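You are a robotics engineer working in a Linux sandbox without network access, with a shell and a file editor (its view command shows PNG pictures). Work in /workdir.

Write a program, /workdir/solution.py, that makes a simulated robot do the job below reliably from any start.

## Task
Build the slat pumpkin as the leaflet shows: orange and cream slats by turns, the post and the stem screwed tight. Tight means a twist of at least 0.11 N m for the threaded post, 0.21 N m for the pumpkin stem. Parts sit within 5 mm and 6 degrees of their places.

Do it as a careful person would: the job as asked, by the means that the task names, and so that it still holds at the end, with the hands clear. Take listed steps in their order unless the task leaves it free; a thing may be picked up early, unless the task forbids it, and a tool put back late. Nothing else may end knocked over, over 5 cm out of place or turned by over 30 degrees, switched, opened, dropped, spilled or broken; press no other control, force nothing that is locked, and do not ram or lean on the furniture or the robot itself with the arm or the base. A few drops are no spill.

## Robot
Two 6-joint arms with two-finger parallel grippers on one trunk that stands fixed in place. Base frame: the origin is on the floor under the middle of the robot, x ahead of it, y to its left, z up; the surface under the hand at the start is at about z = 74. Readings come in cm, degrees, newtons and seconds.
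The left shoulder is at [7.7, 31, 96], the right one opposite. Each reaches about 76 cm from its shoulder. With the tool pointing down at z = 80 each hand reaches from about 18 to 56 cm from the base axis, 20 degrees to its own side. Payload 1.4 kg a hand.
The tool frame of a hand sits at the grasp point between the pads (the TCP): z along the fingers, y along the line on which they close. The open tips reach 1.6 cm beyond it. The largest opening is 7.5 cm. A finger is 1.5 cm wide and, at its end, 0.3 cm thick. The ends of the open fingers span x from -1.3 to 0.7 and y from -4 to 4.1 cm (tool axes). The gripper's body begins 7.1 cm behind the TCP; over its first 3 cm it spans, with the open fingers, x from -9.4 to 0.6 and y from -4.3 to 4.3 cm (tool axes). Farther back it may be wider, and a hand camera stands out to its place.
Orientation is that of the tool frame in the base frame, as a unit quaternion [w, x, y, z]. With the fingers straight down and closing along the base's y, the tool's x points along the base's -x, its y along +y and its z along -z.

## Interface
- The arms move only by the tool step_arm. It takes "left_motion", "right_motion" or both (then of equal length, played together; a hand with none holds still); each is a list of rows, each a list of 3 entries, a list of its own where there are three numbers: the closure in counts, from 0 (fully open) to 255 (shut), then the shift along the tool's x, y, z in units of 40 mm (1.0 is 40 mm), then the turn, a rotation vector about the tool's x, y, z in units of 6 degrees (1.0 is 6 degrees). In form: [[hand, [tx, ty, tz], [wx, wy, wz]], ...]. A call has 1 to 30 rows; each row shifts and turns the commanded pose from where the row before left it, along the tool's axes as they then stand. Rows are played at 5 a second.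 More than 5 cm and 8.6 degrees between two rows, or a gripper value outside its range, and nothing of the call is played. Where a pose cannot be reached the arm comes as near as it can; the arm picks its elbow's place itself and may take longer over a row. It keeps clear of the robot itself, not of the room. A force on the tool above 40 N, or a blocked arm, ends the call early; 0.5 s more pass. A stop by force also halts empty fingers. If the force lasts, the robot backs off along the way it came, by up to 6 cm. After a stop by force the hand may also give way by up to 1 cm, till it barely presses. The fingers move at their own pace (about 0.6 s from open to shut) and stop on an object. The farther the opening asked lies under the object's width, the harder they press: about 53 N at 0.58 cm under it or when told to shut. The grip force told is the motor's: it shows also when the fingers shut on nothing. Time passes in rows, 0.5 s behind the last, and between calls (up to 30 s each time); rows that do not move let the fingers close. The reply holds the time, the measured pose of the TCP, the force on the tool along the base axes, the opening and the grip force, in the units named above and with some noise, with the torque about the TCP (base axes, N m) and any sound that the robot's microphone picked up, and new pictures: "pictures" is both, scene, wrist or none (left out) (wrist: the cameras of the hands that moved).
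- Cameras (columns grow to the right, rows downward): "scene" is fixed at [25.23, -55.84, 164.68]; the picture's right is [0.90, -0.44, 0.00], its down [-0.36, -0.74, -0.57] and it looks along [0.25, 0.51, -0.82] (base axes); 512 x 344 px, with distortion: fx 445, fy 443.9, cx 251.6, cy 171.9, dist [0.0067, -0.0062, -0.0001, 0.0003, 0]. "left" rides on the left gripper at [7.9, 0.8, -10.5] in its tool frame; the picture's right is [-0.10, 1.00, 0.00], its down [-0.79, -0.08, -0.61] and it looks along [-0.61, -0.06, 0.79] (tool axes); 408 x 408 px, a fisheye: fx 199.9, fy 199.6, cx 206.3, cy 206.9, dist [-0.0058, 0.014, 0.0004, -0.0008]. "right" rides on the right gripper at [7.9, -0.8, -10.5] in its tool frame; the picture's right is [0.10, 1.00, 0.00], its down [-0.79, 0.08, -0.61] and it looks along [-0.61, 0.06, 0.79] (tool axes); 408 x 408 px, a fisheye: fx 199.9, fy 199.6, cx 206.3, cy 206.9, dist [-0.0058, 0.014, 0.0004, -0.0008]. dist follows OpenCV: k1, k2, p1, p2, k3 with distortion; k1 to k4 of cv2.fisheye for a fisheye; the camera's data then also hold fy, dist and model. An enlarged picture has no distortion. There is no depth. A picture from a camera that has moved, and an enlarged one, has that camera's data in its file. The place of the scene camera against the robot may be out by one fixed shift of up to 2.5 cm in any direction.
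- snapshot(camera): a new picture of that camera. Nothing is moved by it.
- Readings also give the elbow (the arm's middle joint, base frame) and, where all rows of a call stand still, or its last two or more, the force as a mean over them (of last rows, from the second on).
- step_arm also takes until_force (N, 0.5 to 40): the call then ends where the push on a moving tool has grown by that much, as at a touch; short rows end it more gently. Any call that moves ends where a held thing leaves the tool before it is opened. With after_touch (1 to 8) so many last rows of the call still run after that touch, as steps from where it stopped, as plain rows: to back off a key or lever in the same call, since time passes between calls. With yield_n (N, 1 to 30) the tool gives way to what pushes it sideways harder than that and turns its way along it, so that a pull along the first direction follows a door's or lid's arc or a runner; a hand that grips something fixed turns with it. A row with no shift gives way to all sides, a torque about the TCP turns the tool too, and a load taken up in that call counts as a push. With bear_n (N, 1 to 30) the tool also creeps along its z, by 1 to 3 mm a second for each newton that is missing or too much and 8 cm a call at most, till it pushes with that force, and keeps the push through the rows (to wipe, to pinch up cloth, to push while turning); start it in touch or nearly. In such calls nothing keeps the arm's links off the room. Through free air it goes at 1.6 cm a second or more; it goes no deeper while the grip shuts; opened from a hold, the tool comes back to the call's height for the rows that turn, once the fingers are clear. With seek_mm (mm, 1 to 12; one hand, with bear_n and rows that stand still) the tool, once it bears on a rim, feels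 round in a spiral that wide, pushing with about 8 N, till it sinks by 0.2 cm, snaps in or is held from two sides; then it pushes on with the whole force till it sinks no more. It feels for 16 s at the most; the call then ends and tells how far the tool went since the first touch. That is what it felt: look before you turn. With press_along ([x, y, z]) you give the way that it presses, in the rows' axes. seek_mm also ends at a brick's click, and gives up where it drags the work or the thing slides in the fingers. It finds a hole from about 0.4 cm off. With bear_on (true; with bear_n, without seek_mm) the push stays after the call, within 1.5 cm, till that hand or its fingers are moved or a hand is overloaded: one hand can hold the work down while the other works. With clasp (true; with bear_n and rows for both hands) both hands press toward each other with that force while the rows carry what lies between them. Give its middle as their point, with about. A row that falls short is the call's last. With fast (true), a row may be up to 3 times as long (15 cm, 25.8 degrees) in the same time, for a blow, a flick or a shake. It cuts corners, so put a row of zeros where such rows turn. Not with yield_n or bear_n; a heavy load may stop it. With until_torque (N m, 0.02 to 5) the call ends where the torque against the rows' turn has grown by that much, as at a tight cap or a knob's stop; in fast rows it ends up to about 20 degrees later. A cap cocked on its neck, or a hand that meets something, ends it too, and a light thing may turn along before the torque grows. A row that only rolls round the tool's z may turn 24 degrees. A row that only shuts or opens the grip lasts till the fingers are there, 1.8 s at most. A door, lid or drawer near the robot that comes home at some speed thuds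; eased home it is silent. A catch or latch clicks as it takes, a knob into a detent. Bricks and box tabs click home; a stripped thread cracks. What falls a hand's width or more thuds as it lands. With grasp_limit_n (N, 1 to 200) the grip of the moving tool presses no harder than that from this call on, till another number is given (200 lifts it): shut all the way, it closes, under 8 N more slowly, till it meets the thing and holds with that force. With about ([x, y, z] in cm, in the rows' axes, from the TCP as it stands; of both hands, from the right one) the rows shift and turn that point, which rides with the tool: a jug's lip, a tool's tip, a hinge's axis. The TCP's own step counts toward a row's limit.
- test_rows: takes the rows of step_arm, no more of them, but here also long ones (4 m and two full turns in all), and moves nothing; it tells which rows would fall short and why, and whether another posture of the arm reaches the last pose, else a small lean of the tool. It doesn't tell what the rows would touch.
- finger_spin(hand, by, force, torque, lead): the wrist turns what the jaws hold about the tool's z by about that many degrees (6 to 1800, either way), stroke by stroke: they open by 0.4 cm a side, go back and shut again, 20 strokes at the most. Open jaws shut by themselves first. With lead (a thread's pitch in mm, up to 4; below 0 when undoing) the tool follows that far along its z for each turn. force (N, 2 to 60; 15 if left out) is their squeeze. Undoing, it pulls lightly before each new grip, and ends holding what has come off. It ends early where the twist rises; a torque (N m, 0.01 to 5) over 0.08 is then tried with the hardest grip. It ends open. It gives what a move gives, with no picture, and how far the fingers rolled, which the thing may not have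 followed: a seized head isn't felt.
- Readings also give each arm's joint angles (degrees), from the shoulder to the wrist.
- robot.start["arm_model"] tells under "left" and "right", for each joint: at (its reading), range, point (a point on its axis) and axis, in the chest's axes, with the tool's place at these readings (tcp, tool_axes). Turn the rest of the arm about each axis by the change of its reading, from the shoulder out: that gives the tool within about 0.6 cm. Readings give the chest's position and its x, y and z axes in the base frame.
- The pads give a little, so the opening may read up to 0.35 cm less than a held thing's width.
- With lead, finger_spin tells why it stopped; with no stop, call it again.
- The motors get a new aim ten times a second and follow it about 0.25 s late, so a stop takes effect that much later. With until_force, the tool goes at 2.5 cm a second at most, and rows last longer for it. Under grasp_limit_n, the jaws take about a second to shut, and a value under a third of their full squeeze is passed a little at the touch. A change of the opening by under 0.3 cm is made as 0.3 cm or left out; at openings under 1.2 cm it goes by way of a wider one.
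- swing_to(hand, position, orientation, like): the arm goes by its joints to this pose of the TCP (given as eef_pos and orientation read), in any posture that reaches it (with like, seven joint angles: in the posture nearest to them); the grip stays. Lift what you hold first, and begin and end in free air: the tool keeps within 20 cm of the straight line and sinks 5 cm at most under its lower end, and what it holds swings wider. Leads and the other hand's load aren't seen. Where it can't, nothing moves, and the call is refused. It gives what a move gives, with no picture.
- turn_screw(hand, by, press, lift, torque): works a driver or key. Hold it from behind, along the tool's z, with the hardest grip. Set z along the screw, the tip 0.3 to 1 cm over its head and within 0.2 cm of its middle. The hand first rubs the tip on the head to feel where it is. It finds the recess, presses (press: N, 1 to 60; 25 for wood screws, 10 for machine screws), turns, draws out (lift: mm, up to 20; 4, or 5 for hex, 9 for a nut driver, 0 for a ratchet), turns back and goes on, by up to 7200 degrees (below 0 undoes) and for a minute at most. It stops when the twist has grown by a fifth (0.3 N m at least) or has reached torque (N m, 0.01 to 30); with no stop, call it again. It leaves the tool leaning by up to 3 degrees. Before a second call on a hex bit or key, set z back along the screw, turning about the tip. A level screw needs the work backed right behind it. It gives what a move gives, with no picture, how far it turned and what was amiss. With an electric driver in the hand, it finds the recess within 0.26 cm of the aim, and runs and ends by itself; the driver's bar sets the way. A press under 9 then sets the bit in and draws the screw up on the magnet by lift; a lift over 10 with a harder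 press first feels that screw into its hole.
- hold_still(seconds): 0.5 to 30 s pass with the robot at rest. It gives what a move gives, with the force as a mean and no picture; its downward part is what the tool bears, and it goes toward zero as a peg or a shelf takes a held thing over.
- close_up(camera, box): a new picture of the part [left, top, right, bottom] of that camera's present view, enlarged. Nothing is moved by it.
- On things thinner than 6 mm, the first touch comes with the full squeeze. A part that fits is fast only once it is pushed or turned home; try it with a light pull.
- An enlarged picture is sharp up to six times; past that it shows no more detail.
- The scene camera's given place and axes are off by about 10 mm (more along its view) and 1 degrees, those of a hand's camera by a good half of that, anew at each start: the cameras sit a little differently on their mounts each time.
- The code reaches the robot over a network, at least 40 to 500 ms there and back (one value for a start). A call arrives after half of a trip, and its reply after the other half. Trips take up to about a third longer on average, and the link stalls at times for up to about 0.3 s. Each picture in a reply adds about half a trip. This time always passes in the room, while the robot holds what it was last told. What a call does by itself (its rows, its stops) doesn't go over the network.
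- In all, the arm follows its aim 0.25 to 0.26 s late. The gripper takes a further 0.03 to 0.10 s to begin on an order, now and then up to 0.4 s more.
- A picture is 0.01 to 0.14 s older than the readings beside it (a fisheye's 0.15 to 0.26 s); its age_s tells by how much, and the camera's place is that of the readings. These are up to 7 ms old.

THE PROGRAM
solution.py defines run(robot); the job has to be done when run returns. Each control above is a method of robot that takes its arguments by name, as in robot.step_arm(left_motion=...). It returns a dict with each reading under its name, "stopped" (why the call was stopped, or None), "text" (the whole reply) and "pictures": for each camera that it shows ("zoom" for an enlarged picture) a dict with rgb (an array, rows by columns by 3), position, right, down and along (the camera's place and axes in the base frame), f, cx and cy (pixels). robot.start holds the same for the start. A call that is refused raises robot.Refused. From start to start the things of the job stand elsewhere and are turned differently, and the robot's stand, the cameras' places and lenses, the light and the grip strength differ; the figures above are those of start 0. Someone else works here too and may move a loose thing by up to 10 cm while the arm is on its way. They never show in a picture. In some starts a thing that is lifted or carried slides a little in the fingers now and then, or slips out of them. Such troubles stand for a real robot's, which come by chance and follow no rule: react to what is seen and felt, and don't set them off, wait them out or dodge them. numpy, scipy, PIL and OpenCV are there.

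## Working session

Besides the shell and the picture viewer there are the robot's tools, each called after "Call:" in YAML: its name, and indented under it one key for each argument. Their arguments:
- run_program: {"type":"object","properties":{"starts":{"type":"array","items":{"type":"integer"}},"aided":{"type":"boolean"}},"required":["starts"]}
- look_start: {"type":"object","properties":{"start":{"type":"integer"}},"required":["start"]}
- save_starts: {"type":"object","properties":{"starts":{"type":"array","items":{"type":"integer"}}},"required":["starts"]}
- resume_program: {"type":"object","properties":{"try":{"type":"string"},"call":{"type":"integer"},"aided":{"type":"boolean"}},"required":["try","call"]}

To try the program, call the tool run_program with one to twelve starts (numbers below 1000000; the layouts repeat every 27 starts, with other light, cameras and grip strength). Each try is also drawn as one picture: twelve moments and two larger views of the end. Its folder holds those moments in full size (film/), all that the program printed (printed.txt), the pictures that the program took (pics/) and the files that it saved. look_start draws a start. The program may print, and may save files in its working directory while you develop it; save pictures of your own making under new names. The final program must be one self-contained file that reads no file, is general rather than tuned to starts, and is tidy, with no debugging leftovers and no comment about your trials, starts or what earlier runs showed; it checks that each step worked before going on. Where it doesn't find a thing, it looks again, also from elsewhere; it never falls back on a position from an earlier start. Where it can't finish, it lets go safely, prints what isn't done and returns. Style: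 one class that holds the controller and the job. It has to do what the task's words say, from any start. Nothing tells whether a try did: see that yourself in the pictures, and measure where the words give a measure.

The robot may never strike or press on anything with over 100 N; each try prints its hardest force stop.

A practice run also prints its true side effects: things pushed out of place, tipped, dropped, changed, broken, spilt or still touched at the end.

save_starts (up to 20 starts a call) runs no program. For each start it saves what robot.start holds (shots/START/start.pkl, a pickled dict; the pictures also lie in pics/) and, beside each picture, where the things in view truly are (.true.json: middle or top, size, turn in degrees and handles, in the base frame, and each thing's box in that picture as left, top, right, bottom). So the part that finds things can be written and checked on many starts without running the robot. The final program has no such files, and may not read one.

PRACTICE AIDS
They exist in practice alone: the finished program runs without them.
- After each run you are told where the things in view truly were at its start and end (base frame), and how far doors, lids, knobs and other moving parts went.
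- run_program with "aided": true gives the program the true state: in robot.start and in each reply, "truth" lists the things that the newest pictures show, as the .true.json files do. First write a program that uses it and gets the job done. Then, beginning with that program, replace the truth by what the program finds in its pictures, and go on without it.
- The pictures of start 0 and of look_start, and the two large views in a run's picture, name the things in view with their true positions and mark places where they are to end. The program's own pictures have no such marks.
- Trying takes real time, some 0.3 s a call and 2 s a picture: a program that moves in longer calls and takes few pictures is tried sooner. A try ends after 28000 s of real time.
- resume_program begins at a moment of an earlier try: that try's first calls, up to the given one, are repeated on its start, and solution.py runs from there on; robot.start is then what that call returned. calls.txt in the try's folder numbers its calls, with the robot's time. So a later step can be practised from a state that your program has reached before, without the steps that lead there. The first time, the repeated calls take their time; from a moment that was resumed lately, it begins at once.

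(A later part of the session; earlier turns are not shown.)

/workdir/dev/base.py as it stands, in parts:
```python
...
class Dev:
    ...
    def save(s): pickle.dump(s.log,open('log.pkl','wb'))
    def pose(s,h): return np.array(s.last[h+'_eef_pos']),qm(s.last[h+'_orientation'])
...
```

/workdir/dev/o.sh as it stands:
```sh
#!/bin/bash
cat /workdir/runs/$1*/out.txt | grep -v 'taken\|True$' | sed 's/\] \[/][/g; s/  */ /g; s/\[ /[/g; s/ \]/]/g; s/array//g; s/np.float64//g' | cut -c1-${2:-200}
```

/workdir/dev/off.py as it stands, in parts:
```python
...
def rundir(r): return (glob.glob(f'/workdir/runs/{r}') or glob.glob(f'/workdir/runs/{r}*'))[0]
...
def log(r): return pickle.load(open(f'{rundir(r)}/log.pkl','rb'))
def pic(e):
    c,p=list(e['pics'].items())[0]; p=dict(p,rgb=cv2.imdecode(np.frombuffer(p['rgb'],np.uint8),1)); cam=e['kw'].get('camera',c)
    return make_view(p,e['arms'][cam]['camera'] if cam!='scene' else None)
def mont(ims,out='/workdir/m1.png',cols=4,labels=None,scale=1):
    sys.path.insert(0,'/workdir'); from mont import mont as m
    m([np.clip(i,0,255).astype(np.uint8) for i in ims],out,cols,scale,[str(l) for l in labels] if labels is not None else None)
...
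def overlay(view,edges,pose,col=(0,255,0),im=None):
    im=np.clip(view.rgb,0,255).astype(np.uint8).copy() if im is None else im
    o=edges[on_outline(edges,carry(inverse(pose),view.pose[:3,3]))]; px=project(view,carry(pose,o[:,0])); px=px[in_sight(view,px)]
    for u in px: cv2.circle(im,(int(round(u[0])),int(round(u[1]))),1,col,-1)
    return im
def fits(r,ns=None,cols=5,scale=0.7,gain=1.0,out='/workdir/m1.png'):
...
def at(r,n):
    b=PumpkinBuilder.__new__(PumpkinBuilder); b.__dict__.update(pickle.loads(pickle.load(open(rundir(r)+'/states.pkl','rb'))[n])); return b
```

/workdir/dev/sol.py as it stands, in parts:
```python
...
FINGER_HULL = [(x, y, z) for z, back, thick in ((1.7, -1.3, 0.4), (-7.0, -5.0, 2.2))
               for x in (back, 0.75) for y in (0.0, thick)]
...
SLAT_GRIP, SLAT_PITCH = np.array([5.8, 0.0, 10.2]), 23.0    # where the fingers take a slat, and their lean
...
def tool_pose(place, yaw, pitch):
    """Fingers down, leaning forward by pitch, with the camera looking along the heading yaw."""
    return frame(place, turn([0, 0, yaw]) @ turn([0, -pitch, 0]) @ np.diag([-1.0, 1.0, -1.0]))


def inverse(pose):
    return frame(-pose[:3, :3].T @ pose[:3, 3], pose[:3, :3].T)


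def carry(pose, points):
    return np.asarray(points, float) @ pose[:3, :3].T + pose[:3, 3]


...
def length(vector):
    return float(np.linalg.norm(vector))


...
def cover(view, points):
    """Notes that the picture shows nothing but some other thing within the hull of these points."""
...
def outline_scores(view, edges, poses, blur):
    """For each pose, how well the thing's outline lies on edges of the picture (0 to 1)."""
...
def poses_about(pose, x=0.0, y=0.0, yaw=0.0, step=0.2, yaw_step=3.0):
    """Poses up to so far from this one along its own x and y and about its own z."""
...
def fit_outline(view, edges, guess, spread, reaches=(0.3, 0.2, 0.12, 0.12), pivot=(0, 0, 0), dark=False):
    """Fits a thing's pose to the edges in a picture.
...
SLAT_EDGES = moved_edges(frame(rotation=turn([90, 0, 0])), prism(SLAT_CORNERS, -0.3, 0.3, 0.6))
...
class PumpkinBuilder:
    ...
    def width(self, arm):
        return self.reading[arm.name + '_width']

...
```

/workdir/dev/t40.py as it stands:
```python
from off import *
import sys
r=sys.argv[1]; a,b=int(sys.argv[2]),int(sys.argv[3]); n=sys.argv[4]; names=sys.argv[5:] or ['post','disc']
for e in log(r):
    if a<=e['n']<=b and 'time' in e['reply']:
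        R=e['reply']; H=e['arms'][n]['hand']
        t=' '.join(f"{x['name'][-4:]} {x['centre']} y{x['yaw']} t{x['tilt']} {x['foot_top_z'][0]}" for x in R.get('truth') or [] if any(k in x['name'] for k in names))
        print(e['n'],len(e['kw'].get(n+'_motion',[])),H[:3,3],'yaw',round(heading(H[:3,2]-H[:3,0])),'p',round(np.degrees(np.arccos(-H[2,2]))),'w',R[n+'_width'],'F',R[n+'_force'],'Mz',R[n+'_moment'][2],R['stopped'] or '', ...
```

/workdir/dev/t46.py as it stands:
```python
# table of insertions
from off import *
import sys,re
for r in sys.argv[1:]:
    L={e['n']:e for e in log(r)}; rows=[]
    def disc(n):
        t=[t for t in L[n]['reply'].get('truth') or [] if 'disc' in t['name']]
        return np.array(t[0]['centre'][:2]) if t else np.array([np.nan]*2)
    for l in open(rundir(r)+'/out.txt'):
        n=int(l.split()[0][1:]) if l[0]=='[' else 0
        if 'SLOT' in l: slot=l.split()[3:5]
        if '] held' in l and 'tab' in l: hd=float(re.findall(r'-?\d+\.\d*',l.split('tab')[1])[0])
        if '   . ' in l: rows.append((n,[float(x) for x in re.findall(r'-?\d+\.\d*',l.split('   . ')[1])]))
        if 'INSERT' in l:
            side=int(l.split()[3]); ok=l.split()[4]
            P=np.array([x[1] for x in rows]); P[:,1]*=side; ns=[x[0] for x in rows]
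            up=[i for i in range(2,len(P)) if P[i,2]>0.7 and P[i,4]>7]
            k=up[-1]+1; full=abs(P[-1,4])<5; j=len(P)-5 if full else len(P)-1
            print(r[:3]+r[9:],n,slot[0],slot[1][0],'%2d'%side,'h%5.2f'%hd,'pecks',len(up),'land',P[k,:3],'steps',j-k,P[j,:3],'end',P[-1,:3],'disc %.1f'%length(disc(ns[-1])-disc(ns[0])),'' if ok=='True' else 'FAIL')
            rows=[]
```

Call:
run_program:
  starts: [1,6,19,12,3,16]
  aided: true

```text
start 1: the program ran to its end; ended at 1390 s after 800 calls; force stops 0; side effects: none; picture: runs/031_start1/film.png
truly, at the start (base frame, cm): slotted disc middle [57.4, 0.0, 75.8], turned 2.0 degrees; orange pumpkin slat middle [50.5, 33.7, 81.7], turned 0.0 degrees; cream pumpkin slat middle [50.5, 29.6, 81.7], turned 0.0 degrees; orange pumpkin slat middle [50.5, -21.4, 81.7], turned 0.0 degrees; cream pumpkin slat middle [50.5, 21.4, 81.7], turned 0.0 degrees; orange pumpkin slat middle [50.5, 25.5, 81.7], turned 0.0 degrees; cream pumpkin slat middle [50.5, -17.3, 81.7], turned 0.0 degrees; orange pumpkin slat middle [50.5, 17.3, 81.7], turned 0.0 degrees; cream pumpkin slat middle [50.5, -33.7, 81.7], turned 0.0 degrees; orange pumpkin slat middle [50.5, -29.6, 81.7], turned 0.0 degrees; cream pumpkin slat middle [50.5, -25.5, 81.7], turned 0.0 degrees; leaf cap middle [63.7, -14.1, 75.1], turned -9.0 degrees; threaded post middle [62.5, 20.0, 82.2], turned -90.0 degrees; pumpkin stem middle [69.3, 2.8, 76.4], turned -97.0 degrees; bow tie joiner middle [45.5, 46.9, 75.6], turned -90.0 degrees; bow tie joiner middle [45.5, 53.3, 75.6], turned -90.0 degrees
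truly, at the end (base frame, cm): slotted disc middle [31.7, 1.4, 75.8], turned 11.0 degrees; orange pumpkin slat middle [36.4, -0.8, 82.1], turned -24.0 degrees; cream pumpkin slat middle [34.2, -3.2, 82.1], turned -60.0 degrees; orange pumpkin slat middle [31.1, -3.8, 82.1], turned -97.0 degrees; cream pumpkin slat middle [26.9, 3.6, 82.1], turned 156.0 degrees; orange pumpkin slat middle [26.5, 0.3, 82.1], turned -169.0 degrees; cream pumpkin slat middle [28.1, -2.5, 82.1], turned -132.0 degrees; orange pumpkin slat middle [29.1, 5.9, 82.1], turned 120.0 degrees; cream pumpkin slat middle [32.3, 6.6, 82.1], turned 83.0 degrees; orange pumpkin slat middle [35.2, 5.2, 82.1], turned 47.0 degrees; cream pumpkin slat middle [36.8, 2.4, 82.1], turned 11.0 degrees; leaf cap middle [31.6, 1.3, 89.5], turned -25.0 degrees; threaded post middle [31.7, 1.4, 84.1], turned -77.0 degrees; pumpkin stem middle [31.7, 1.4, 93.0], turned -171.0 degrees; bow tie joiner middle [45.5, 46.9, 75.6], turned -90.0 degrees; bow tie joiner middle [45.5, 53.3, 75.6], turned -90.0 degrees
done

start 6: the program ran to its end; ended at 495 s after 254 calls; force stops 0; side effects: pk slat6 is still touched; picture: runs/031_start6/film.png
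truly, at the start (base frame, cm): slotted disc middle [43.0, 1.2, 75.8], turned -70.0 degrees; orange pumpkin slat middle [50.5, 28.7, 81.7], turned 0.0 degrees; cream pumpkin slat middle [50.5, 24.6, 81.7], turned 0.0 degrees; orange pumpkin slat middle [50.5, -26.4, 81.7], turned 0.0 degrees; cream pumpkin slat middle [50.5, 16.4, 81.7], turned 0.0 degrees; orange pumpkin slat middle [50.5, 20.5, 81.7], turned 0.0 degrees; cream pumpkin slat middle [50.5, -22.3, 81.7], turned 0.0 degrees; orange pumpkin slat middle [50.5, 12.3, 81.7], turned 0.0 degrees; cream pumpkin slat middle [50.5, -38.7, 81.7], turned 0.0 degrees; orange pumpkin slat middle [50.5, -34.6, 81.7], turned 0.0 degrees; cream pumpkin slat middle [50.5, -30.5, 81.7], turned 0.0 degrees; leaf cap middle [72.0, -34.8, 75.1], turned 134.0 degrees; threaded post middle [62.5, 15.0, 82.2], turned -90.0 degrees; pumpkin stem middle [64.7, -4.6, 76.4], turned 166.0 degrees; bow tie joiner middle [45.5, 41.9, 75.6], turned -90.0 degrees; bow tie joiner middle [45.5, 48.3, 75.6], turned -90.0 degrees
truly, at the end (base frame, cm): slotted disc middle [31.4, 0.4, 75.8], turned 12.0 degrees; orange pumpkin slat middle [50.5, 28.7, 81.7], turned 0.0 degrees; cream pumpkin slat middle [50.5, 24.6, 81.7], turned 0.0 degrees; orange pumpkin slat middle [50.5, -26.4, 81.7], turned 0.0 degrees; cream pumpkin slat middle [50.5, 16.4, 81.7], turned 0.0 degrees; orange pumpkin slat middle [50.5, 20.5, 81.7], turned 0.0 degrees; cream pumpkin slat middle [50.5, -22.3, 81.7], turned 0.0 degrees; orange pumpkin slat middle [25.3, -1.0, 82.8], turned -166.0 degrees; cream pumpkin slat middle [50.5, -38.7, 81.7], turned 0.0 degrees; orange pumpkin slat middle [50.5, -34.6, 81.7], turned 0.0 degrees; cream pumpkin slat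 middle [50.5, -30.5, 81.7], turned 0.0 degrees; leaf cap middle [72.0, -34.8, 75.1], turned 134.0 degrees; threaded post middle [31.4, 0.4, 84.1], turned 0.0 degrees; pumpkin stem middle [64.7, -4.6, 76.4], turned 166.0 degrees; cone pick middle [22.5, -71.5, 78.1], turned -90.0 degrees; rose pick middle [30.8, -71.4, 77.0], turned -90.0 degrees
EXC )))
                ~~~~~~~~~~~~~~~~~^^^^^^^^^^^^^^^^^^^^^^^^^^^^^^^^^^^^^^^^^^^^^^^^^^^^^^^^^^^^^^^^^^^
  File "solution.py", line 586, in within_reach
    raise RuntimeError(f'the {arm.name} arm does not reach {np.round(pose[:3, 3], 1)}')
RuntimeError: the left arm does not reach [25.3 -1.4 87.4]

start 19: the program ran to its end; ended at 1338 s after 832 calls; force stops 0; side effects: none; picture: runs/031_start19/film.png
truly, at the start (base frame, cm): slotted disc middle [47.9, 5.2, 75.8], turned -93.0 degrees; orange pumpkin slat middle [50.5, 38.7, 81.7], turned 0.0 degrees; cream pumpkin slat middle [50.5, 34.6, 81.7], turned 0.0 degrees; orange pumpkin slat middle [50.5, -16.4, 81.7], turned 0.0 degrees; cream pumpkin slat middle [50.5, 26.4, 81.7], turned 0.0 degrees; orange pumpkin slat middle [50.5, 30.5, 81.7], turned 0.0 degrees; cream pumpkin slat middle [50.5, -12.3, 81.7], turned 0.0 degrees; orange pumpkin slat middle [50.5, 22.3, 81.7], turned 0.0 degrees; cream pumpkin slat middle [50.5, -28.7, 81.7], turned 0.0 degrees; orange pumpkin slat middle [50.5, -24.6, 81.7], turned 0.0 degrees; cream pumpkin slat middle [50.5, -20.5, 81.7], turned 0.0 degrees; leaf cap middle [63.9, -8.2, 75.1], turned -10.0 degrees; threaded post middle [62.5, 25.0, 82.2], turned -90.0 degrees; pumpkin stem middle [68.3, 4.5, 76.4], turned -168.0 degrees; cone pick middle [22.5, -61.5, 78.1], turned -90.0 degrees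; rose pick middle [30.8, -61.4, 77.0], turned -90.0 degrees
truly, at the end (base frame, cm): slotted disc middle [31.8, 1.5, 75.8], turned -145.0 degrees; orange pumpkin slat middle [36.0, -1.6, 82.1], turned -37.0 degrees; cream pumpkin slat middle [33.3, -3.5, 82.1], turned -72.0 degrees; orange pumpkin slat middle [30.1, -3.4, 82.1], turned -108.0 degrees; cream pumpkin slat middle [27.6, 4.6, 82.1], turned 144.0 degrees; orange pumpkin slat middle [26.6, 1.5, 82.1], turned -180.0 degrees; cream pumpkin slat middle [27.5, -1.5, 82.1], turned -144.0 degrees; orange pumpkin slat middle [30.2, 6.5, 82.1], turned 108.0 degrees; cream pumpkin slat middle [33.4, 6.4, 82.1], turned 71.0 degrees; orange pumpkin slat middle [36.0, 4.5, 82.1], turned 36.0 degrees; cream pumpkin slat middle [37.0, 1.5, 82.1], turned 0.0 degrees; leaf cap middle [31.8, 1.6, 89.5], turned -37.0 degrees; threaded post middle [31.8, 1.5, 84.1], turned -134.0 degrees; pumpkin stem middle [31.8, 1.5, 93.0], turned 109.0 degrees; cone pick middle [22.5, -61.5, 78.1], turned -90.0 degrees; rose pick middle [30.8, -61.4, 77.0], turned -90.0 degrees
done

start 12: the program ran to its end; ended at 1286 s after 810 calls; force stops 0; side effects: pk stem is still touched; picture: runs/031_start12/film.png
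truly, at the start (base frame, cm): slotted disc middle [46.5, 8.1, 75.8], turned -18.0 degrees; orange pumpkin slat middle [50.5, 38.7, 81.7], turned 0.0 degrees; cream pumpkin slat middle [50.5, 34.6, 81.7], turned 0.0 degrees; orange pumpkin slat middle [50.5, -16.4, 81.7], turned 0.0 degrees; cream pumpkin slat middle [50.5, 26.4, 81.7], turned 0.0 degrees; orange pumpkin slat middle [50.5, 30.5, 81.7], turned 0.0 degrees; cream pumpkin slat middle [50.5, -12.3, 81.7], turned 0.0 degrees; orange pumpkin slat middle [50.5, 22.3, 81.7], turned 0.0 degrees; cream pumpkin slat middle [50.5, -28.7, 81.7], turned 0.0 degrees; orange pumpkin slat middle [50.5, -24.6, 81.7], turned 0.0 degrees; cream pumpkin slat middle [50.5, -20.5, 81.7], turned 0.0 degrees; leaf cap middle [63.2, -3.1, 75.1], turned 117.0 degrees; threaded post middle [62.5, 25.0, 82.2], turned -90.0 degrees; pumpkin stem middle [63.3, 14.4, 76.4], turned 31.0 degrees; cone pick middle [22.5, -61.5, 78.1], turned -90.0 degrees; rose pick middle [30.8, -61.4, 77.0], turned -90.0 degrees
truly, at the end (base frame, cm): slotted disc middle [28.6, -0.3, 75.8], turned 56.0 degrees; orange pumpkin slat middle [31.5, 4.1, 82.1], turned 56.0 degrees; cream pumpkin slat middle [33.5, 1.5, 82.1], turned 19.0 degrees; orange pumpkin slat middle [33.7, -1.7, 82.1], turned -16.0 degrees; cream pumpkin slat middle [25.7, -4.6, 82.1], turned -124.0 degrees; orange pumpkin slat middle [28.8, -5.5, 82.1], turned -87.0 degrees; cream pumpkin slat middle [31.9, -4.4, 82.1], turned -51.0 degrees; orange pumpkin slat middle [23.7, -2.1, 82.1], turned -159.0 degrees; cream pumpkin slat middle [23.6, 1.2, 82.1], turned 164.0 degrees; orange pumpkin slat middle [25.4, 3.8, 82.1], turned 128.0 degrees; cream pumpkin slat middle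 [28.4, 5.0, 82.1], turned 92.0 degrees; leaf cap middle [28.7, -0.3, 89.5], turned 128.0 degrees; threaded post middle [28.6, -0.3, 84.1], turned -7.0 degrees; pumpkin stem middle [29.1, -0.6, 94.1], turned 49.0 degrees; cone pick middle [22.5, -61.5, 78.1], turned -90.0 degrees; rose pick middle [30.8, -61.4, 77.0], turned -90.0 degrees
EXC ,part,held,yaw); self.pk=None; self.say('ONSTUD',part.name); return h
                           ~~~~~~~~~~~~~~~~~~~^^^^^^^^^^^^^^^^^^^
  File "solution.py", line 1120, in set_on_stud
    raise RuntimeError(f'the {part.name} did not go onto its stud')
RuntimeError: the stem did not go onto its stud

start 3: the program ran to its end; ended at 979 s after 518 calls; force stops 0; side effects: pk slat7 is still touched; picture: runs/031_start3/film.png
truly, at the start (base frame, cm): slotted disc middle [49.1, -3.8, 75.8], turned -23.0 degrees; orange pumpkin slat middle [50.5, 28.7, 81.7], turned 0.0 degrees; cream pumpkin slat middle [50.5, 24.6, 81.7], turned 0.0 degrees; orange pumpkin slat middle [50.5, -26.4, 81.7], turned 0.0 degrees; cream pumpkin slat middle [50.5, 16.4, 81.7], turned 0.0 degrees; orange pumpkin slat middle [50.5, 20.5, 81.7], turned 0.0 degrees; cream pumpkin slat middle [50.5, -22.3, 81.7], turned 0.0 degrees; orange pumpkin slat middle [50.5, 12.3, 81.7], turned 0.0 degrees; cream pumpkin slat middle [50.5, -38.7, 81.7], turned 0.0 degrees; orange pumpkin slat middle [50.5, -34.6, 81.7], turned 0.0 degrees; cream pumpkin slat middle [50.5, -30.5, 81.7], turned 0.0 degrees; leaf cap middle [63.0, -24.6, 75.1], turned -63.0 degrees; threaded post middle [62.5, 15.0, 82.2], turned -90.0 degrees; pumpkin stem middle [65.1, -13.3, 76.4], turned -94.0 degrees; bow tie joiner middle [45.5, 41.9, 75.6],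 turned -90.0 degrees; bow tie joiner middle [45.5, 48.3, 75.6], turned -90.0 degrees
truly, at the end (base frame, cm): slotted disc middle [28.5, 2.5, 75.8], turned 53.0 degrees; orange pumpkin slat middle [31.6, 6.7, 82.1], turned 53.0 degrees; cream pumpkin slat middle [50.5, 24.6, 81.7], turned 0.0 degrees; orange pumpkin slat middle [33.4, 0.8, 82.1], turned -19.0 degrees; cream pumpkin slat middle [50.5, 16.4, 81.7], turned 0.0 degrees; orange pumpkin slat middle [28.4, -2.8, 82.1], turned -91.0 degrees; cream pumpkin slat middle [31.5, -1.8, 82.1], turned -54.0 degrees; orange pumpkin slat middle [23.5, 0.9, 82.1], turned -163.0 degrees; cream pumpkin slat middle [20.1, 5.2, 84.3], turned 161.0 degrees; orange pumpkin slat middle [25.5, 6.7, 82.1], turned 124.0 degrees; cream pumpkin slat middle [28.5, 7.7, 82.1], turned 89.0 degrees; leaf cap middle [63.0, -24.6, 75.1], turned -63.0 degrees; threaded post middle [28.5, 2.5, 84.1], turned -11.0 degrees; pumpkin stem middle [65.1, -13.3, 76.4], turned -94.0 degrees; bow tie joiner middle [45.5, 41.9, 75.6], turned -90.0 degrees; bow tie joiner middle [45.5, 48.3, 75.6], turned -90.0 degrees
EXC lf.slot_pose(slot), [[x, y, 0] for x in (0, 9) for y in (-5, 5)]), 1.6)
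  File "solution.py", line 1350, in sight
    return self.sight_work(view, doubt)
           ~~~~~~~~~~~~~~~^^^^^^^^^^^^^
  File "solution.py", line 962, in sight_work
    raise RuntimeError('disc lost')
RuntimeError: disc lost

start 16: the program ran to its end; ended at 977 s after 633 calls; force stops 0; side effects: pk slat3 is still touched; picture: runs/031_start16/film.png
truly, at the start (base frame, cm): slotted disc middle [51.2, 4.4, 75.8], turned 180.0 degrees; orange pumpkin slat middle [50.5, 38.7, 81.7], turned 0.0 degrees; cream pumpkin slat middle [50.5, 34.6, 81.7], turned 0.0 degrees; orange pumpkin slat middle [50.5, -16.4, 81.7], turned 0.0 degrees; cream pumpkin slat middle [50.5, 26.4, 81.7], turned 0.0 degrees; orange pumpkin slat middle [50.5, 30.5, 81.7], turned 0.0 degrees; cream pumpkin slat middle [50.5, -12.3, 81.7], turned 0.0 degrees; orange pumpkin slat middle [50.5, 22.3, 81.7], turned 0.0 degrees; cream pumpkin slat middle [50.5, -28.7, 81.7], turned 0.0 degrees; orange pumpkin slat middle [50.5, -24.6, 81.7], turned 0.0 degrees; cream pumpkin slat middle [50.5, -20.5, 81.7], turned 0.0 degrees; leaf cap middle [65.4, -4.0, 75.1], turned -110.0 degrees; threaded post middle [62.5, 25.0, 82.2], turned -90.0 degrees; pumpkin stem middle [57.5, 17.2, 76.4], turned 177.0 degrees; cone pick middle [22.5, -61.5, 78.1], turned -90.0 degrees; rose pick middle [30.8, -61.4, 77.0], turned -90.0 degrees
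truly, at the end (base frame, cm): slotted disc middle [31.8, -0.5, 75.8], turned -164.0 degrees; orange pumpkin slat middle [35.3, 3.4, 82.2], turned 52.0 degrees; cream pumpkin slat middle [50.5, 34.6, 81.7], turned 0.0 degrees; orange pumpkin slat middle [36.7, -2.3, 82.1], turned -20.0 degrees; cream pumpkin slat middle [26.3, -7.7, 84.4], turned -128.0 degrees; orange pumpkin slat middle [31.6, -5.7, 82.1], turned -92.0 degrees; cream pumpkin slat middle [34.7, -4.8, 82.1], turned -55.0 degrees; orange pumpkin slat middle [26.8, -2.0, 82.1], turned -163.0 degrees; cream pumpkin slat middle [26.9, 1.3, 82.1], turned 160.0 degrees; orange pumpkin slat middle [28.9, 3.8, 82.1], turned 124.0 degrees; cream pumpkin slat middle [31.9, 4.7, 82.1], turned 88.0 degrees; leaf cap middle [65.4, -4.0, 75.1], turned -110.0 degrees; threaded post middle [31.8, -0.5, 84.1], turned -48.0 degrees; pumpkin stem middle [57.5, 17.2, 76.4], turned 177.0 degrees; cone pick middle [22.5, -61.5, 78.1], turned -90.0 degrees; rose pick middle [30.8, -61.4, 77.0], turned -90.0 degrees
EXC lf.slot_pose(slot), [[x, y, 0] for x in (0, 9) for y in (-5, 5)]), 1.6)
  File "solution.py", line 1350, in sight
    return self.sight_work(view, doubt)
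           ~~~~~~~~~~~~~~~^^^^^^^^^^^^^
  File "solution.py", line 962, in sight_work
    raise RuntimeError('disc lost')
RuntimeError: disc lost
```

```bash
cd /workdir/dev; python3 t46.py 031_start1 031_start19 031_start12 031_start3 031_start16 | sed 's/  */ /g; s/\[ /[/g; s/ \]/]/g'; ./o.sh 031_start6 130 | tail -42 | head -22 | sed 's/^\[\([0-9]*\) [0-9]*\]/\1/'
```

```text
0311 259 5 l -1 h-0.04 pecks 2 land [-0.12 -0.26 0.23] steps 6 [0.12 1.33 -0.19] end [0.14 0.79 -1.16] disc 0.6 
0311 294 7 l -1 h 0.02 pecks 2 land [-0.08 -0.2 0.22] steps 3 [0.14 0.6 -0.18] end [0.25 0.53 -1.19] disc 0.5 
0311 330 1 l 1 h 0.11 pecks 2 land [-0.07 -0.24 0.23] steps 4 [0.05 0.89 -0.19] end [-0.01 0.26 -0.92] disc 0.4 
0311 365 9 r -1 h-0.06 pecks 1 land [-0.28 -0.26 0.11] steps 4 [-0.09 0.39 -0.11] end [0.04 0.17 -1.19] disc 0.1 
0311 403 3 r 1 h 0.04 pecks 2 land [-0.26 -0.33 0.09] steps 6 [0.11 1.21 -0.42] end [0.31 0.97 -1.29] disc 0.9 
0311 437 8 r -1 h 0.01 pecks 1 land [-0.19 -0.02 -0.38] steps 3 [-0.23 0.43 -0.58] end [-0.13 -0.03 -1.15] disc 0.1 
0311 473 2 r 1 h-0.06 pecks 2 land [-0.21 -0.11 -0.24] steps 4 [0.1 0.62 -0.47] end [0.03 0.45 -1.28] disc 0.4 
0311 508 4 r 1 h-0.06 pecks 1 land [-0.09 -0.15 0.1] steps 5 [0.25 1.07 -0.35] end [0.12 0.63 -1.26] disc 0.4 
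0311 544 6 l -1 h-0.08 pecks 2 land [-0.26 -0.21 0.38] steps 3 [-0.05 0.41 -0.15] end [-0.11 0.24 -1.02] disc 0.1 
0311 581 0 l 1 h 0.00 pecks 3 land [-0.14 -0.23 0.25] steps 3 [-0.04 0.27 -0.08] end [-0.09 -0.01 -0.98] disc 0.1 
03119 270 5 l -1 h-0.05 pecks 2 land [-0.23 -0.12 0.15] steps 6 [0.04 1.24 -0.21] end [0.05 0.8 -1.22] disc 0.5 
03119 310 7 l -1 h-0.02 pecks 4 land [-0.3 -0.24 0.21] steps 4 [0.13 0.85 -0.18] end [0.05 0.47 -1.2] disc 0.4 
03119 346 1 l 1 h-0.07 pecks 1 land [-0.23 -0.27 0.14] steps 6 [-0.1 1.41 -0.38] end [-0. 0.75 -1.11] disc 0.9 
03119 383 9 r -1 h 0.15 pecks 1 land [-0.25 -0.32 0.15] steps 6 [0.21 1.03 -0.19] end [0.17 0.56 -0.63] disc 0.6 FAIL
03119 403 9 r -1 h-0.03 pecks 1 land [-0.15 -0.29 0.16] steps 4 [0.01 0.69 -0.22] end [0.05 0.41 -1.1] disc 0.4 
03119 441 3 r 1 h-0.04 pecks 2 land [-0.1 -0.31 0.19] steps 6 [0. 0.49 0.05] end [-0.06 0.08 -1.22] disc 0.1 
03119 478 8 r -1 h-0.05 pecks 1 land [-0.2 -0.17 0.18] steps 6 [0.03 0.91 -0.28] end [-0.04 0.28 -1.1] disc 0.4 
03119 512 2 r 1 h-0.21 pecks 2 land [-0.23 -0.09 -0.01] steps 2 [-0.05 0.13 -0.22] end [-0.04 0. -1.14] disc 0.0 
03119 549 4 r 1 h-0.08 pecks 2 land [-0.05 -0.16 0.34] steps 5 [-0.01 1.41 -0.42] end [-0.03 0.91 -1.03] disc 0.8 
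03119 584 6 l -1 h-0.03 pecks 2 land [-0.05 -0.14 0.31] steps 2 [-0.16 0.16 -0.14] end [-0.13 0.08 -1.11] disc 0.0 
03119 619 0 l 1 h-0.02 pecks 1 land [-0.08 -0.34 0.14] steps 5 [0.15 0.69 -0.24] end [0.11 0.44 -1.1] disc 0.4 
03112 288 5 l -1 h-0.09 pecks 1 land [-0.19 -0.23 0.17] steps 6 [0.13 1.44 -0.24] end [0.26 1.01 -1.07] disc 0.9 
03112 328 7 l -1 h-0.07 pecks 3 land [-0.12 -0.26 0.25] steps 6 [0.25 0.42 0.13] end [0.73 0.37 0.1] disc 0.1 FAIL
03112 350 7 l -1 h-0.02 pecks 1 land [-0.28 -0.29 0.2] steps 6 [0.14 0.55 0.07] end [0.44 0.55 -1.12] disc 0.7 
03112 387 1 l 1 h 0.02 pecks 2 land [-0.14 -0.2 0.13] steps 5 [0.01 1.12 -0.36] end [0.04 0.49 -1.14] disc 0.6 
03112 424 9 r -1 h 0.06 pecks 1 land [-0.28 -0.33 0.13] steps 6 [-0.04 0.96 -0.37] end [0.03 0.53 -1.2] disc 0.5 
03112 459 3 r 1 h 0.03 pecks 1 land [-0.07 -0.26 0.14] steps 5 [0.15 0.69 -0.08] end [0.17 0.57 -0.79] disc 0.5 
03112 498 8 r -1 h 0.01 pecks 2 land [-0.2 -0.21 0.12] steps 6 [0.15 1.11 -0.38] end [0.04 0.53 -1.22] disc 0.5 
03112 534 2 r 1 h-0.13 pecks 1 land [-0.18 -0.33 0.15] steps 6 [0.27 1.1 -0.16] end [0.13 0.54 -0.97] disc 0.5 
03112 569 4 r 1 h-0.12 pecks 1 land [-0.31 -0.24 0.19] steps 5 [-0.23 1.1 -0.27] end [-0.08 0.66 -1.21] disc 0.5 
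03112 612 6 l -1 h-0.12 pecks 4 land [-0.12 -0.28 0.27] steps 6 [-0. 0.52 0.11] end [-0.14 0.11 -1.16] disc 0.0 
03112 653 0 l 1 h-0.02 pecks 4 land [-0.37 -0.36 0.18] steps 5 [-0.2 0.82 -0.27] end [-0.04 0.49 -1.13] disc 0.4 
0313 264 5 l -1 h 0.00 pecks 1 land [-0.2 -0.24 0.01] steps 6 [0.51 1.94 -0.79] end [1.05 2.26 -1.28] disc 2.7 
0313 297 7 l -1 h 0.00 pecks 1 land [-0.12 -0.2 0.11] steps 3 [0.18 0.33 0.04] end [-0.03 0.13 -1.25] disc 0.1 
0313 332 1 l 1 h-0.01 pecks 1 land [-0.1 -0.25 0.13] steps 5 [0.01 0.92 -0.5] end [0.21 0.6 -1.14] disc 0.7 
0313 367 9 r -1 h-0.24 pecks 1 land [-0.23 -0.29 0.01] steps 4 [-0.16 0.45 -0.24] end [-0.13 0.13 -1.25] disc 0.1 
0313 404 3 r 1 h-0.33 pecks 2 land [-0.17 -0.18 -0.06] steps 5 [0.34 1.32 -0.5] end [0.29 1.07 -1.41] disc 0.9 
0313 440 8 r -1 h 0.73 pecks 1 land [-0.17 -0.3 -0.08] steps 5 [0.1 1.18 -0.44] end [-0.01 0.67 -0.6] disc 0.5 FAIL
0313 460 8 r -1 h-0.03 pecks 2 land [-0.23 -0.17 -0.07] steps 2 [-0.21 0.62 -0.4] end [-0.02 0.38 -1.23] disc 0.2 
0313 496 2 r 1 h-0.24 pecks 1 land [-0.06 -0.31 -0.] steps 6 [0.33 0.43 -0.09] end [-0.04 0.11 -1.41] disc 0.0 
03116 286 5 l -1 h-0.09 pecks 1 land [-0.17 -0.32 0.21] steps 6 [-0.21 0.45 0.09] end [0.1 0.18 -1.23] disc 0.1 
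03116 321 7 l -1 h 0.25 pecks 8 land [1.81 0.84 0.98] steps -2 [0.17 0.46 0.9] end [1.17 0.51 0.75] disc 0.0 FAIL
03116 342 7 l -1 h 0.00 pecks 8 land [1.02 -0.04 0.68] steps -3 [-0.15 0.21 0.75] end [0.95 -0.07 0.64] disc 0.0 FAIL
03116 361 7 l 1 h 0.00 pecks 2 land [-0.13 -0.13 0.6] steps 1 [-0.14 0.31 0.59] end [-0.23 0.05 -0.62] disc 0.0 
03116 399 1 l 1 h 0.06 pecks 2 land [-0.27 -0.18 0.51] steps 6 [-0.03 0.39 0.4] end [0.08 -0.36 0.45] disc 0.0 FAIL
03116 425 1 l 1 h 0.36 pecks 3 land [-0.08 -0.3 0.4] steps 6 [0.16 0.71 0.23] end [-0.02 -0.11 -0.92] disc 0.0 
03116 462 9 r -1 h 0.72 pecks 2 land [-0.06 -0.17 0.55] steps 4 [0.06 0.51 0.4] end [-0.19 0.04 -0.76] disc 0.0 
03116 501 3 r 1 h 0.10 pecks 4 land [-0.14 -0.18 0.07] steps 3 [-0.03 0.43 -0.58] end [-0. 0.26 -1.29] disc 0.2 
03116 538 8 r -1 h-0.15 pecks 1 land [-0.12 -0.3 0.06] steps 6 [0.12 1.22 -0.36] end [0.11 0.58 -1.23] disc 0.5 
03116 574 2 r 1 h-0.12 pecks 1 land [-0.05 -0.34 0.11] steps 6 [0.17 0.36 0.] end [0.02 -0.03 -1.27] disc 0.0 
03116 610 4 r 1 h-0.13 pecks 1 land [-0.13 -0.32 0.17] steps 6 [0.01 0.45 0.05] end [-0.07 0. -1.18] disc 0.0 
247 . [-0.17 0.19 0.04][6.1 10.2 -0.3] F [-1.3 0.8 -6.6]
248 . [-0.2 0.02 0.][5.9 10.2 -0.] F [-0.8 -0.4 -6.9]
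249 . [-0.16 -0.1 -0.03][5.7 10.3 -0.] F [-0.6 -0.9 -6.8]
250 . [-0.2 -0.25 -0.02][5.5 10.2 0.1] F [-0.4 -1.4 -6.9]
251 . [-0.21 -0.38 -0.04][5.3 10.3 0.3] F [-0.2 -1.8 -6.8]
252 . [-0.04 -1.07 -0.38][4.2 10. 0.3] F [-0. -2.3 -5.7]
253 . [0.17 -0.71 -0.36][4.7 9.8 0.1] F [0.6 0.2 -7.5]
254 . [0.1 -0.88 -0.46][-0.6 8.6 -0.4] F [1.2 -0.8 -0.2]
254 Traceback (most recent call last):
 File "solution.py", line 1524, in devrun
 try: f(d)
 ~^^^
 File "solution.py", line 1529, in job
 d.say('STEP',name); d.keep(); step()
 ~~~~^^
 File "solution.py", line 1413, in <lambda>
 ('the orange slats', lambda: self.fit_slats('orange')),
 ~~~~~~~~~~~~~~^^^^^^^^^^
 File "solution.py", line 1390, in fit_slats
 self.set_slat(slat.arm, held, slot)
 ~~~~~~~~~~~~~^^^^^^^^^^^^^^^^^^^^^^
 File "solution.py", line 1506, in set_slat
```

```bash
cd /workdir/dev && for s in 3 16; do ./o.sh 031_start$s 150 | grep -B12 Traceback | sed 's/^\[\([0-9]*\) [0-9]*\]/\1/' | grep -v '^[0-9]* \. '; done; python3 - <<'EOF'
from off import *
ims=[]
for r in ('031_start3','031_start16'):
    ns=[e['n'] for e in log(r) if e['control']=='close_up'][-5:]
    fits(r,ns,cols=5,scale=0.62,gain=1.5,out=f'/workdir/m_{r}.png'); ims.append(np.array(Image.open(f'/workdir/m_{r}.png').convert('RGB')))
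w=max(i.shape[1] for i in ims)
Image.fromarray(np.vstack([np.pad(i,((0,0),(0,w-i.shape[1]),(0,0))) for i in ims])).save('/workdir/m1.png')
EOF
```

```text
513 PICKED right cream 0.24 [45.18 -39.12 76.] 0.5 [-0.2 0. -0.05]
513 SLOT 4 right
515 held True tab [-1.5 0.01 0.22][0.05 7.44 0.]
516 disc (([28.36, 2.73, 76.53]), ([0.06, 0.09, 17.13]))
518 disc None
518 Traceback (most recent call last):
628 PICKED left cream 0.28 [45.18 26.82 76.] 0.51 [0. 0. 0.]
628 SLOT 6 left
630 held True tab [-0.98 0.02 0.12][-0.08 4.95 0.]
631 disc (([31.53, -0.67, 76.53]), ([0. , 0.02, 15.96]))
633 disc None
633 Traceback (most recent call last):
```

View /workdir/m1.png

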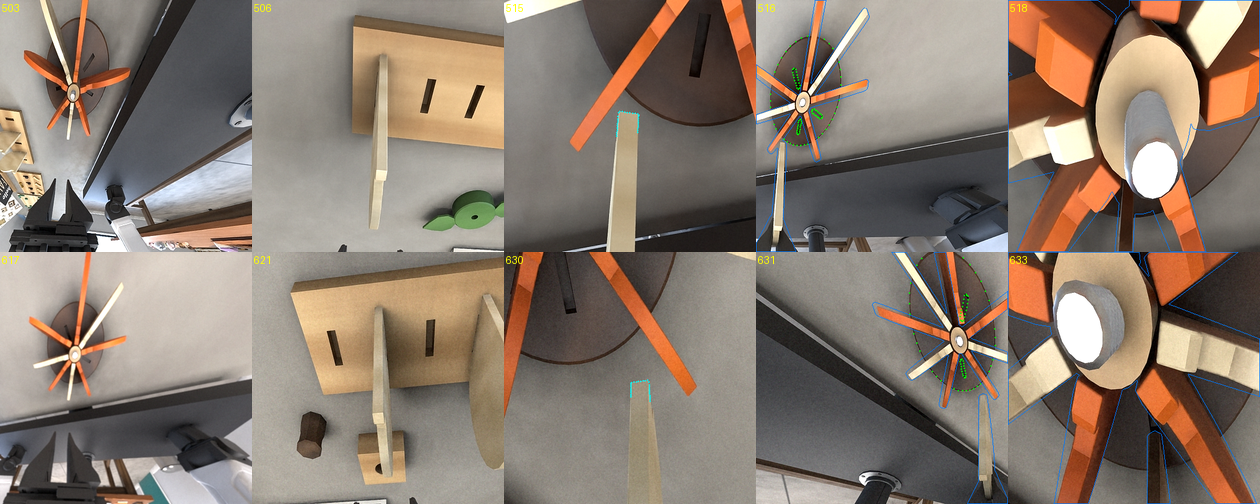

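```bash
cd /workdir/dev && cat > t49.py <<'EOF'
# true pose of the held slat in the tool frame, by call
from off import *
import sys
planned=inverse(tool_pose(SLAT_GRIP,0,SLAT_PITCH)); C=np.array([5.22,0,5.75])
for r in sys.argv[1:]:
    L={e['n']:e for e in log(r)}; lines=open(rundir(r)+'/out.txt').read().split('\n')
    for l in lines:
        if 'SLOT' not in l: continue
        n0=int(l.split()[0][1:]); name=l.split()[4]; out=[]
        held=at(r,n0).held
        for n in range(n0-1,n0+9):
            if n not in L: break
            e=L[n]; R=e['reply']
            if 'time' not in R or e['control']!='step_arm': continue
            H=e['arms'][name]['hand']; P=H@held
            ts=[t for t in R.get('truth') or [] if 'slat' in t['name']]
            if not ts: continue
            t=min(ts,key=lambda t:length(np.array(t['centre'])-carry(P,C))); d=carry(inverse(P),t['centre'])-C
            if length(d)>3: continue
            out.append('%d[%.1f %.1f t%d/%.0f]'%(n-n0,d[0],d[2],t['tilt'],np.degrees(np.arccos(P[2,2]))))
        print(r[4:],n0,l.split()[3],' '.join(out[:6]))
EOF
python3 t49.py 031_start3 031_start16 031_start1
```

```text
start3 245 5 -1[0.1 -0.1 t0/1] 0[-0.0 0.0 t0/0] 1[0.2 -0.2 t13/13] 4[0.1 -0.2 t11/11] 6[0.1 -0.2 t12/12] 7[0.1 -0.1 t12/12]
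start3 281 7 -1[0.1 0.0 t0/0] 0[0.1 0.0 t0/1] 1[0.0 -0.3 t7/7] 4[0.0 -0.2 t11/11] 6[0.1 -0.3 t12/12] 7[-0.0 -0.3 t12/12]
start3 314 1 -1[0.2 0.0 t0/0] 0[0.0 -0.0 t1/1] 1[-0.1 -0.0 t12/11] 4[-0.0 -0.1 t10/10] 6[0.0 -0.1 t11/11] 7[0.0 -0.1 t12/11]
start3 350 9 -1[-0.2 -0.0 t1/1] 0[-0.3 0.1 t1/2] 1[-0.4 -0.0 t9/9] 4[-0.2 0.0 t9/9] 6[-0.2 -0.0 t10/10] 7[-0.2 -0.0 t11/11]
start3 384 3 -1[-0.3 -0.0 t1/1] 0[-0.3 0.0 t1/1] 1[0.0 -0.2 t10/10] 4[-0.3 -0.2 t10/9] 6[-0.3 -0.2 t11/10] 7[-0.3 -0.2 t11/10]
start3 422 8 -1[0.5 -0.1 t1/1] 0[0.5 -0.0 t0/1] 1[0.3 -0.0 t14/14] 4[0.5 0.0 t14/14] 6[0.4 -0.0 t15/14] 7[0.5 -0.0 t15/15]
start3 477 2 -1[-0.2 -0.0 t1/1] 0[-0.2 0.0 t0/2] 1[-0.0 -0.2 t6/6] 4[-0.2 -0.3 t10/9] 6[-0.2 -0.3 t12/11] 7[-0.3 -0.3 t11/10]
start3 513 4 -1[-1.1 -0.1 t1/1] 0[-1.1 -0.0 t1/1] 1[-0.9 -0.1 t13/13] 4[-1.2 -0.1 t4/3]Traceback (most recent call last):
  File "/workdir/dev/t49.py", line 9, in <module>
    n0=int(l.split()[0][1:]); name=l.split()[4]; out=[]
ValueError: invalid literal for int() with base 10: "elf.say('SLOT',slot,arm.name);"
```

```bash
cd /workdir/dev && sed -i "s/if 'SLOT' not in l: continue/if '] SLOT' not in l: continue/" t49.py && python3 t49.py 031_start16 | cut -c1-150; python3 t40.py 031_start3 504 514 right slat | sed 's/slat \[[23][0-9]\.[^]]*\] y[-0-9.]* t[0-9]* [0-9.]*//g; s/slat \[[0-9.]*, [123][0-9]\.[^]]*\] y[-0-9.]* t[0-9]* [0-9.]*//g; s/  */ /g' | cut -c1-220
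```

```text
start16 267 5 -1[0.1 0.1 t1/1] 0[0.0 -0.1 t1/1] 1[-0.0 -0.4 t17/17] 4[-0.1 -0.4 t10/9] 6[-0.2 -0.3 t11/11] 7[-0.2 -0.3 t12/11]
start16 303 7 -1[0.1 0.1 t1/1] 0[0.2 -0.0 t1/2] 1[0.5 -0.8 t10/8] 4[0.3 -0.8 t9/12] 6[0.2 -0.8 t11/13] 7[0.2 -0.8 t10/12]
start16 378 1 -1[0.2 0.1 t1/1] 0[0.2 -0.0 t0/1] 1[-0.1 -0.2 t14/13] 4[0.2 -0.3 t8/10] 6[0.3 -0.2 t10/12] 7[0.4 -0.3 t10/12]
start16 443 9 -1[0.5 -0.4 t4/1] 0[0.5 -0.5 t5/1] 1[0.5 -0.5 t7/8] 4[0.5 -0.5 t8/13] 6[0.5 -0.5 t10/15] 7[0.4 -0.5 t11/15]
start16 479 3 -1[0.3 0.0 t1/1] 0[0.3 -0.0 t1/1] 1[0.4 -0.3 t11/10] 4[0.0 -0.4 t12/11] 6[0.1 -0.3 t13/12] 7[0.1 -0.3 t12/12]
start16 519 8 -1[0.1 0.1 t1/1] 0[0.1 0.1 t0/1] 1[-0.3 -0.0 t14/13] 4[-0.2 0.0 t10/10] 6[-0.2 -0.1 t11/11] 7[-0.2 -0.1 t12/11]
start16 555 2 -1[0.1 0.0 t1/1] 0[0.1 -0.0 t1/1] 1[0.3 -0.2 t8/7] 4[0.2 -0.3 t10/10] 6[0.1 -0.3 t12/11] 7[0.1 -0.2 t11/11]
start16 591 4 -1[0.1 -0.0 t1/1] 0[0.1 -0.0 t1/1] 1[0.1 -0.4 t14/13] 4[-0.1 -0.4 t10/9] 6[-0.1 -0.3 t12/11] 7[-0.1 -0.3 t12/11]
start16 628 6 -1[-0.5 0.0 t1/1] 0[-0.6 -0.1 t1/1] 1[-0.6 -0.4 t11/11] 4[-0.9 -0.4 t6/5]
504 17 [ 49.03 -39.14 98.62] yaw 0 p 23 w 2.79 F [4.7, -0.8, 2.0] Mz -0.04 slat [50.5, -38.7, 81.7] y0.0 t0 74.7 
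505 4 [ 49. -39.27 93.79] yaw 0 p 23 w 2.79 F [0.8, -0.7, 1.8] Mz 0.07 slat [50.5, -38.7, 81.7] y0.0 t0 74.7 
507 3 [ 52.26 -39.14 92.1 ] yaw 1 p 24 w 2.79 F [-5.5, 0.5, -0.3] Mz -0.02 slat [50.5, -38.7, 81.7] y0.0 t0 74.7 
508 5 [ 52.15 -38.89 88.98] yaw 2 p 23 w 2.79 F [0.2, -0.1, 1.6] Mz -0.03 slat [50.5, -38.7, 81.7] y0.0 t0 74.7 
509 5 [ 52.14 -39.1 86.32] yaw 1 p 23 w 2.79 F [-0.2, -0.9, 1.2] Mz 0.1 slat [50.5, -38.7, 81.7] y0.0 t0 74.7 
510 1 [ 52.03 -39.13 86.06] yaw 1 p 23 w 0.5 F [-0.8, -1.0, 1.5] Mz 0.0 slat [50.5, -38.7, 81.8] y1.0 t1 74.7 
511 2 [ 52.03 -39.13 86.06] yaw 1 p 23 w 0.5 F [0.2, -0.7, 2.3] Mz 0.01 slat [50.5, -38.7, 81.8] y1.0 t1 74.7 
512 5 [ 51.95 -38.96 88.8 ] yaw 1 p 22 w 0.5 F [0.4, -0.6, -2.4] Mz -0.04 slat [50.4, -38.7, 84.4] y1.0 t1 77.3 
513 8 [ 43.02 -38.91 104.52] yaw 1 p 22 w 0.5 F [3.1, 0.2, -0.5] Mz -0.05 slat [41.5, -38.8, 100.2] y1.0 t1 93.1 
514 29 [ 18.54 6.48 104.01] yaw 155 p 15 w 0.5 F [-0.6, 0.2, 1.0] Mz -0.06 
```

```bash
cd /workdir/dev && cat > t50.py <<'EOF'
# the look before picking a slat: fit against the truth
from off import *
import sys
def picks(runs):
    for r in runs:
        L={e['n']:e for e in log(r)}
        for l in open(rundir(r)+'/out.txt'):
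            if '] PICKED' not in l: continue
            n0=int(l.split()[0][1:]); n=max(k for k in L if k<n0 and L[k]['control']=='close_up'); b=at(r,n); arm=b.busy; e=L[n]
            hand=e['arms'][arm.name]['hand']; v=pic(e); half=b.width(arm)/2
            for side in (1,-1): cover(v,carry(hand,[[x,side*(half+y),z] for x,y,z in FINGER_HULL]))
            slat=min(b.racked,key=lambda s:abs(s.pose[1,3]-hand[1,3]))
            ts=[t for k in range(n-3,n+2) for t in L[k]['reply'].get('truth') or [] if 'slat' in t['name']]
            t=min(ts,key=lambda t:length(np.array(t['centre'])-carry(slat.pose,[5.22,0,5.7])))
            yield r,n,v,slat,np.array(t['centre'])-[5.22,0,5.75],hand
def old(v,slat):
    poses = poses_about(slat.pose, 1.6, 1.6)
    guess = poses[outline_scores(v, SLAT_EDGES, poses, 0.1).argmax()]
    return guess,fit_outline(v, SLAT_EDGES, guess, [0.5, 0.5, 0.15, 0.5, 0.3, 2], pivot=(5, 0, 0))
if __name__=='__main__':
    D=list(picks(sys.argv[1:])); pickle.dump(D,open('/tmp/picks.pkl','wb')); ims=[];lab=[];row={}
    for r,n,v,slat,T,hand in D:
        g,(p,share,_)=old(v,slat); d=p[:3,3]-T
        row.setdefault(r,[]).append('%s%.1f/%.1f/%.1f'%(slat.colour[0],slat.pose[0,3]-T[0],g[0,3]-T[0],d[0]))
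        if abs(d[0])>0.45: ims.append(overlay(v,SLAT_EDGES,p)); lab.append(f'{r} {n} {d[0]:.1f}')
    for r in row: print(r,' '.join(row[r]))
    mont(ims,cols=4,labels=lab,scale=0.8)
EOF
python3 t50.py 030_start2 030_start5 030_start8 031_start1 031_start19 031_start12 031_start3 031_start16
```

```text
030_start2 o0.2/-0.2/-0.1 o0.2/-0.2/-0.3 o0.2/-0.4/-0.4 o-0.1/-0.1/-0.1 o-0.1/-0.1/-0.1 c-0.1/0.1/0.0 c-0.1/0.5/0.0 c-0.1/-0.1/-0.1 c0.2/-0.2/-0.1 c0.2/-0.2/-0.2
030_start5 o-0.1/-0.1/-0.2 o-0.1/-0.3/-0.3 o-0.1/-0.5/-0.4 o-0.1/-0.1/-0.2 o-0.1/-0.1/-0.2 c-0.1/-0.1/-0.2 c-0.1/-0.1/-0.2 c-0.1/-0.7/-0.7 c-0.1/-0.3/-0.2 c-0.1/-0.3/-0.3
030_start8 o-0.1/-0.1/-0.1 o-0.1/-0.3/-0.2 o-0.1/-0.3/-0.2 o0.2/0.2/0.2 o0.2/0.2/0.1 c0.2/0.4/0.3 c0.2/1.0/0.5 c0.2/0.2/0.1 c-0.1/-0.1/-0.1 c-0.1/-0.3/-0.2
031_start1 o-0.4/-0.2/-0.2 o-0.4/-0.4/-0.4 o-0.4/-0.6/-0.5 o0.2/0.2/0.1 o0.2/-0.0/0.0 c0.2/0.2/0.1 c0.2/0.2/0.1 c0.2/0.8/0.1 c-0.4/-0.2/-0.3 c-0.4/-0.4/-0.4
031_start19 o-0.1/-0.1/-0.1 o-0.1/-0.1/-0.2 o-0.1/-0.1/-0.3 o-0.1/-0.1/-0.2 o-0.1/-0.1/-0.1 c-0.1/-0.1/0.0 c-0.1/0.3/0.1 c-0.1/-0.3/-0.1 c-0.1/-0.7/-0.2 c-0.1/-0.3/-0.3
031_start12 o-0.1/-0.1/-0.1 o-0.1/-0.1/-0.1 o-0.1/-0.1/-0.1 o-0.1/-0.3/-0.2 o-0.1/-0.1/-0.2 c-0.1/-0.3/-0.2 c-0.1/-0.1/-0.1 c-0.1/-0.3/-0.2 c-0.1/-0.1/-0.0 c-0.1/-0.1/-0.1
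031_start3 o-0.1/-0.1/0.0 o-0.1/-0.1/-0.0 o-0.1/-0.1/-0.1 o-0.1/0.3/0.2 o-0.1/0.3/0.3 c-0.1/-0.5/-0.5 c-0.1/0.3/0.2 c-0.1/1.1/1.1
031_start16 o-0.1/-0.1/-0.1 o-0.1/-0.1/-0.1 o-0.1/-0.3/-0.3 o-0.4/-0.2/-0.2 o-0.4/-0.2/-0.2 c-0.4/-0.2/-0.0 c-0.4/-0.2/-0.1 c-0.4/-0.2/-0.1 c-0.1/0.5/0.5
```

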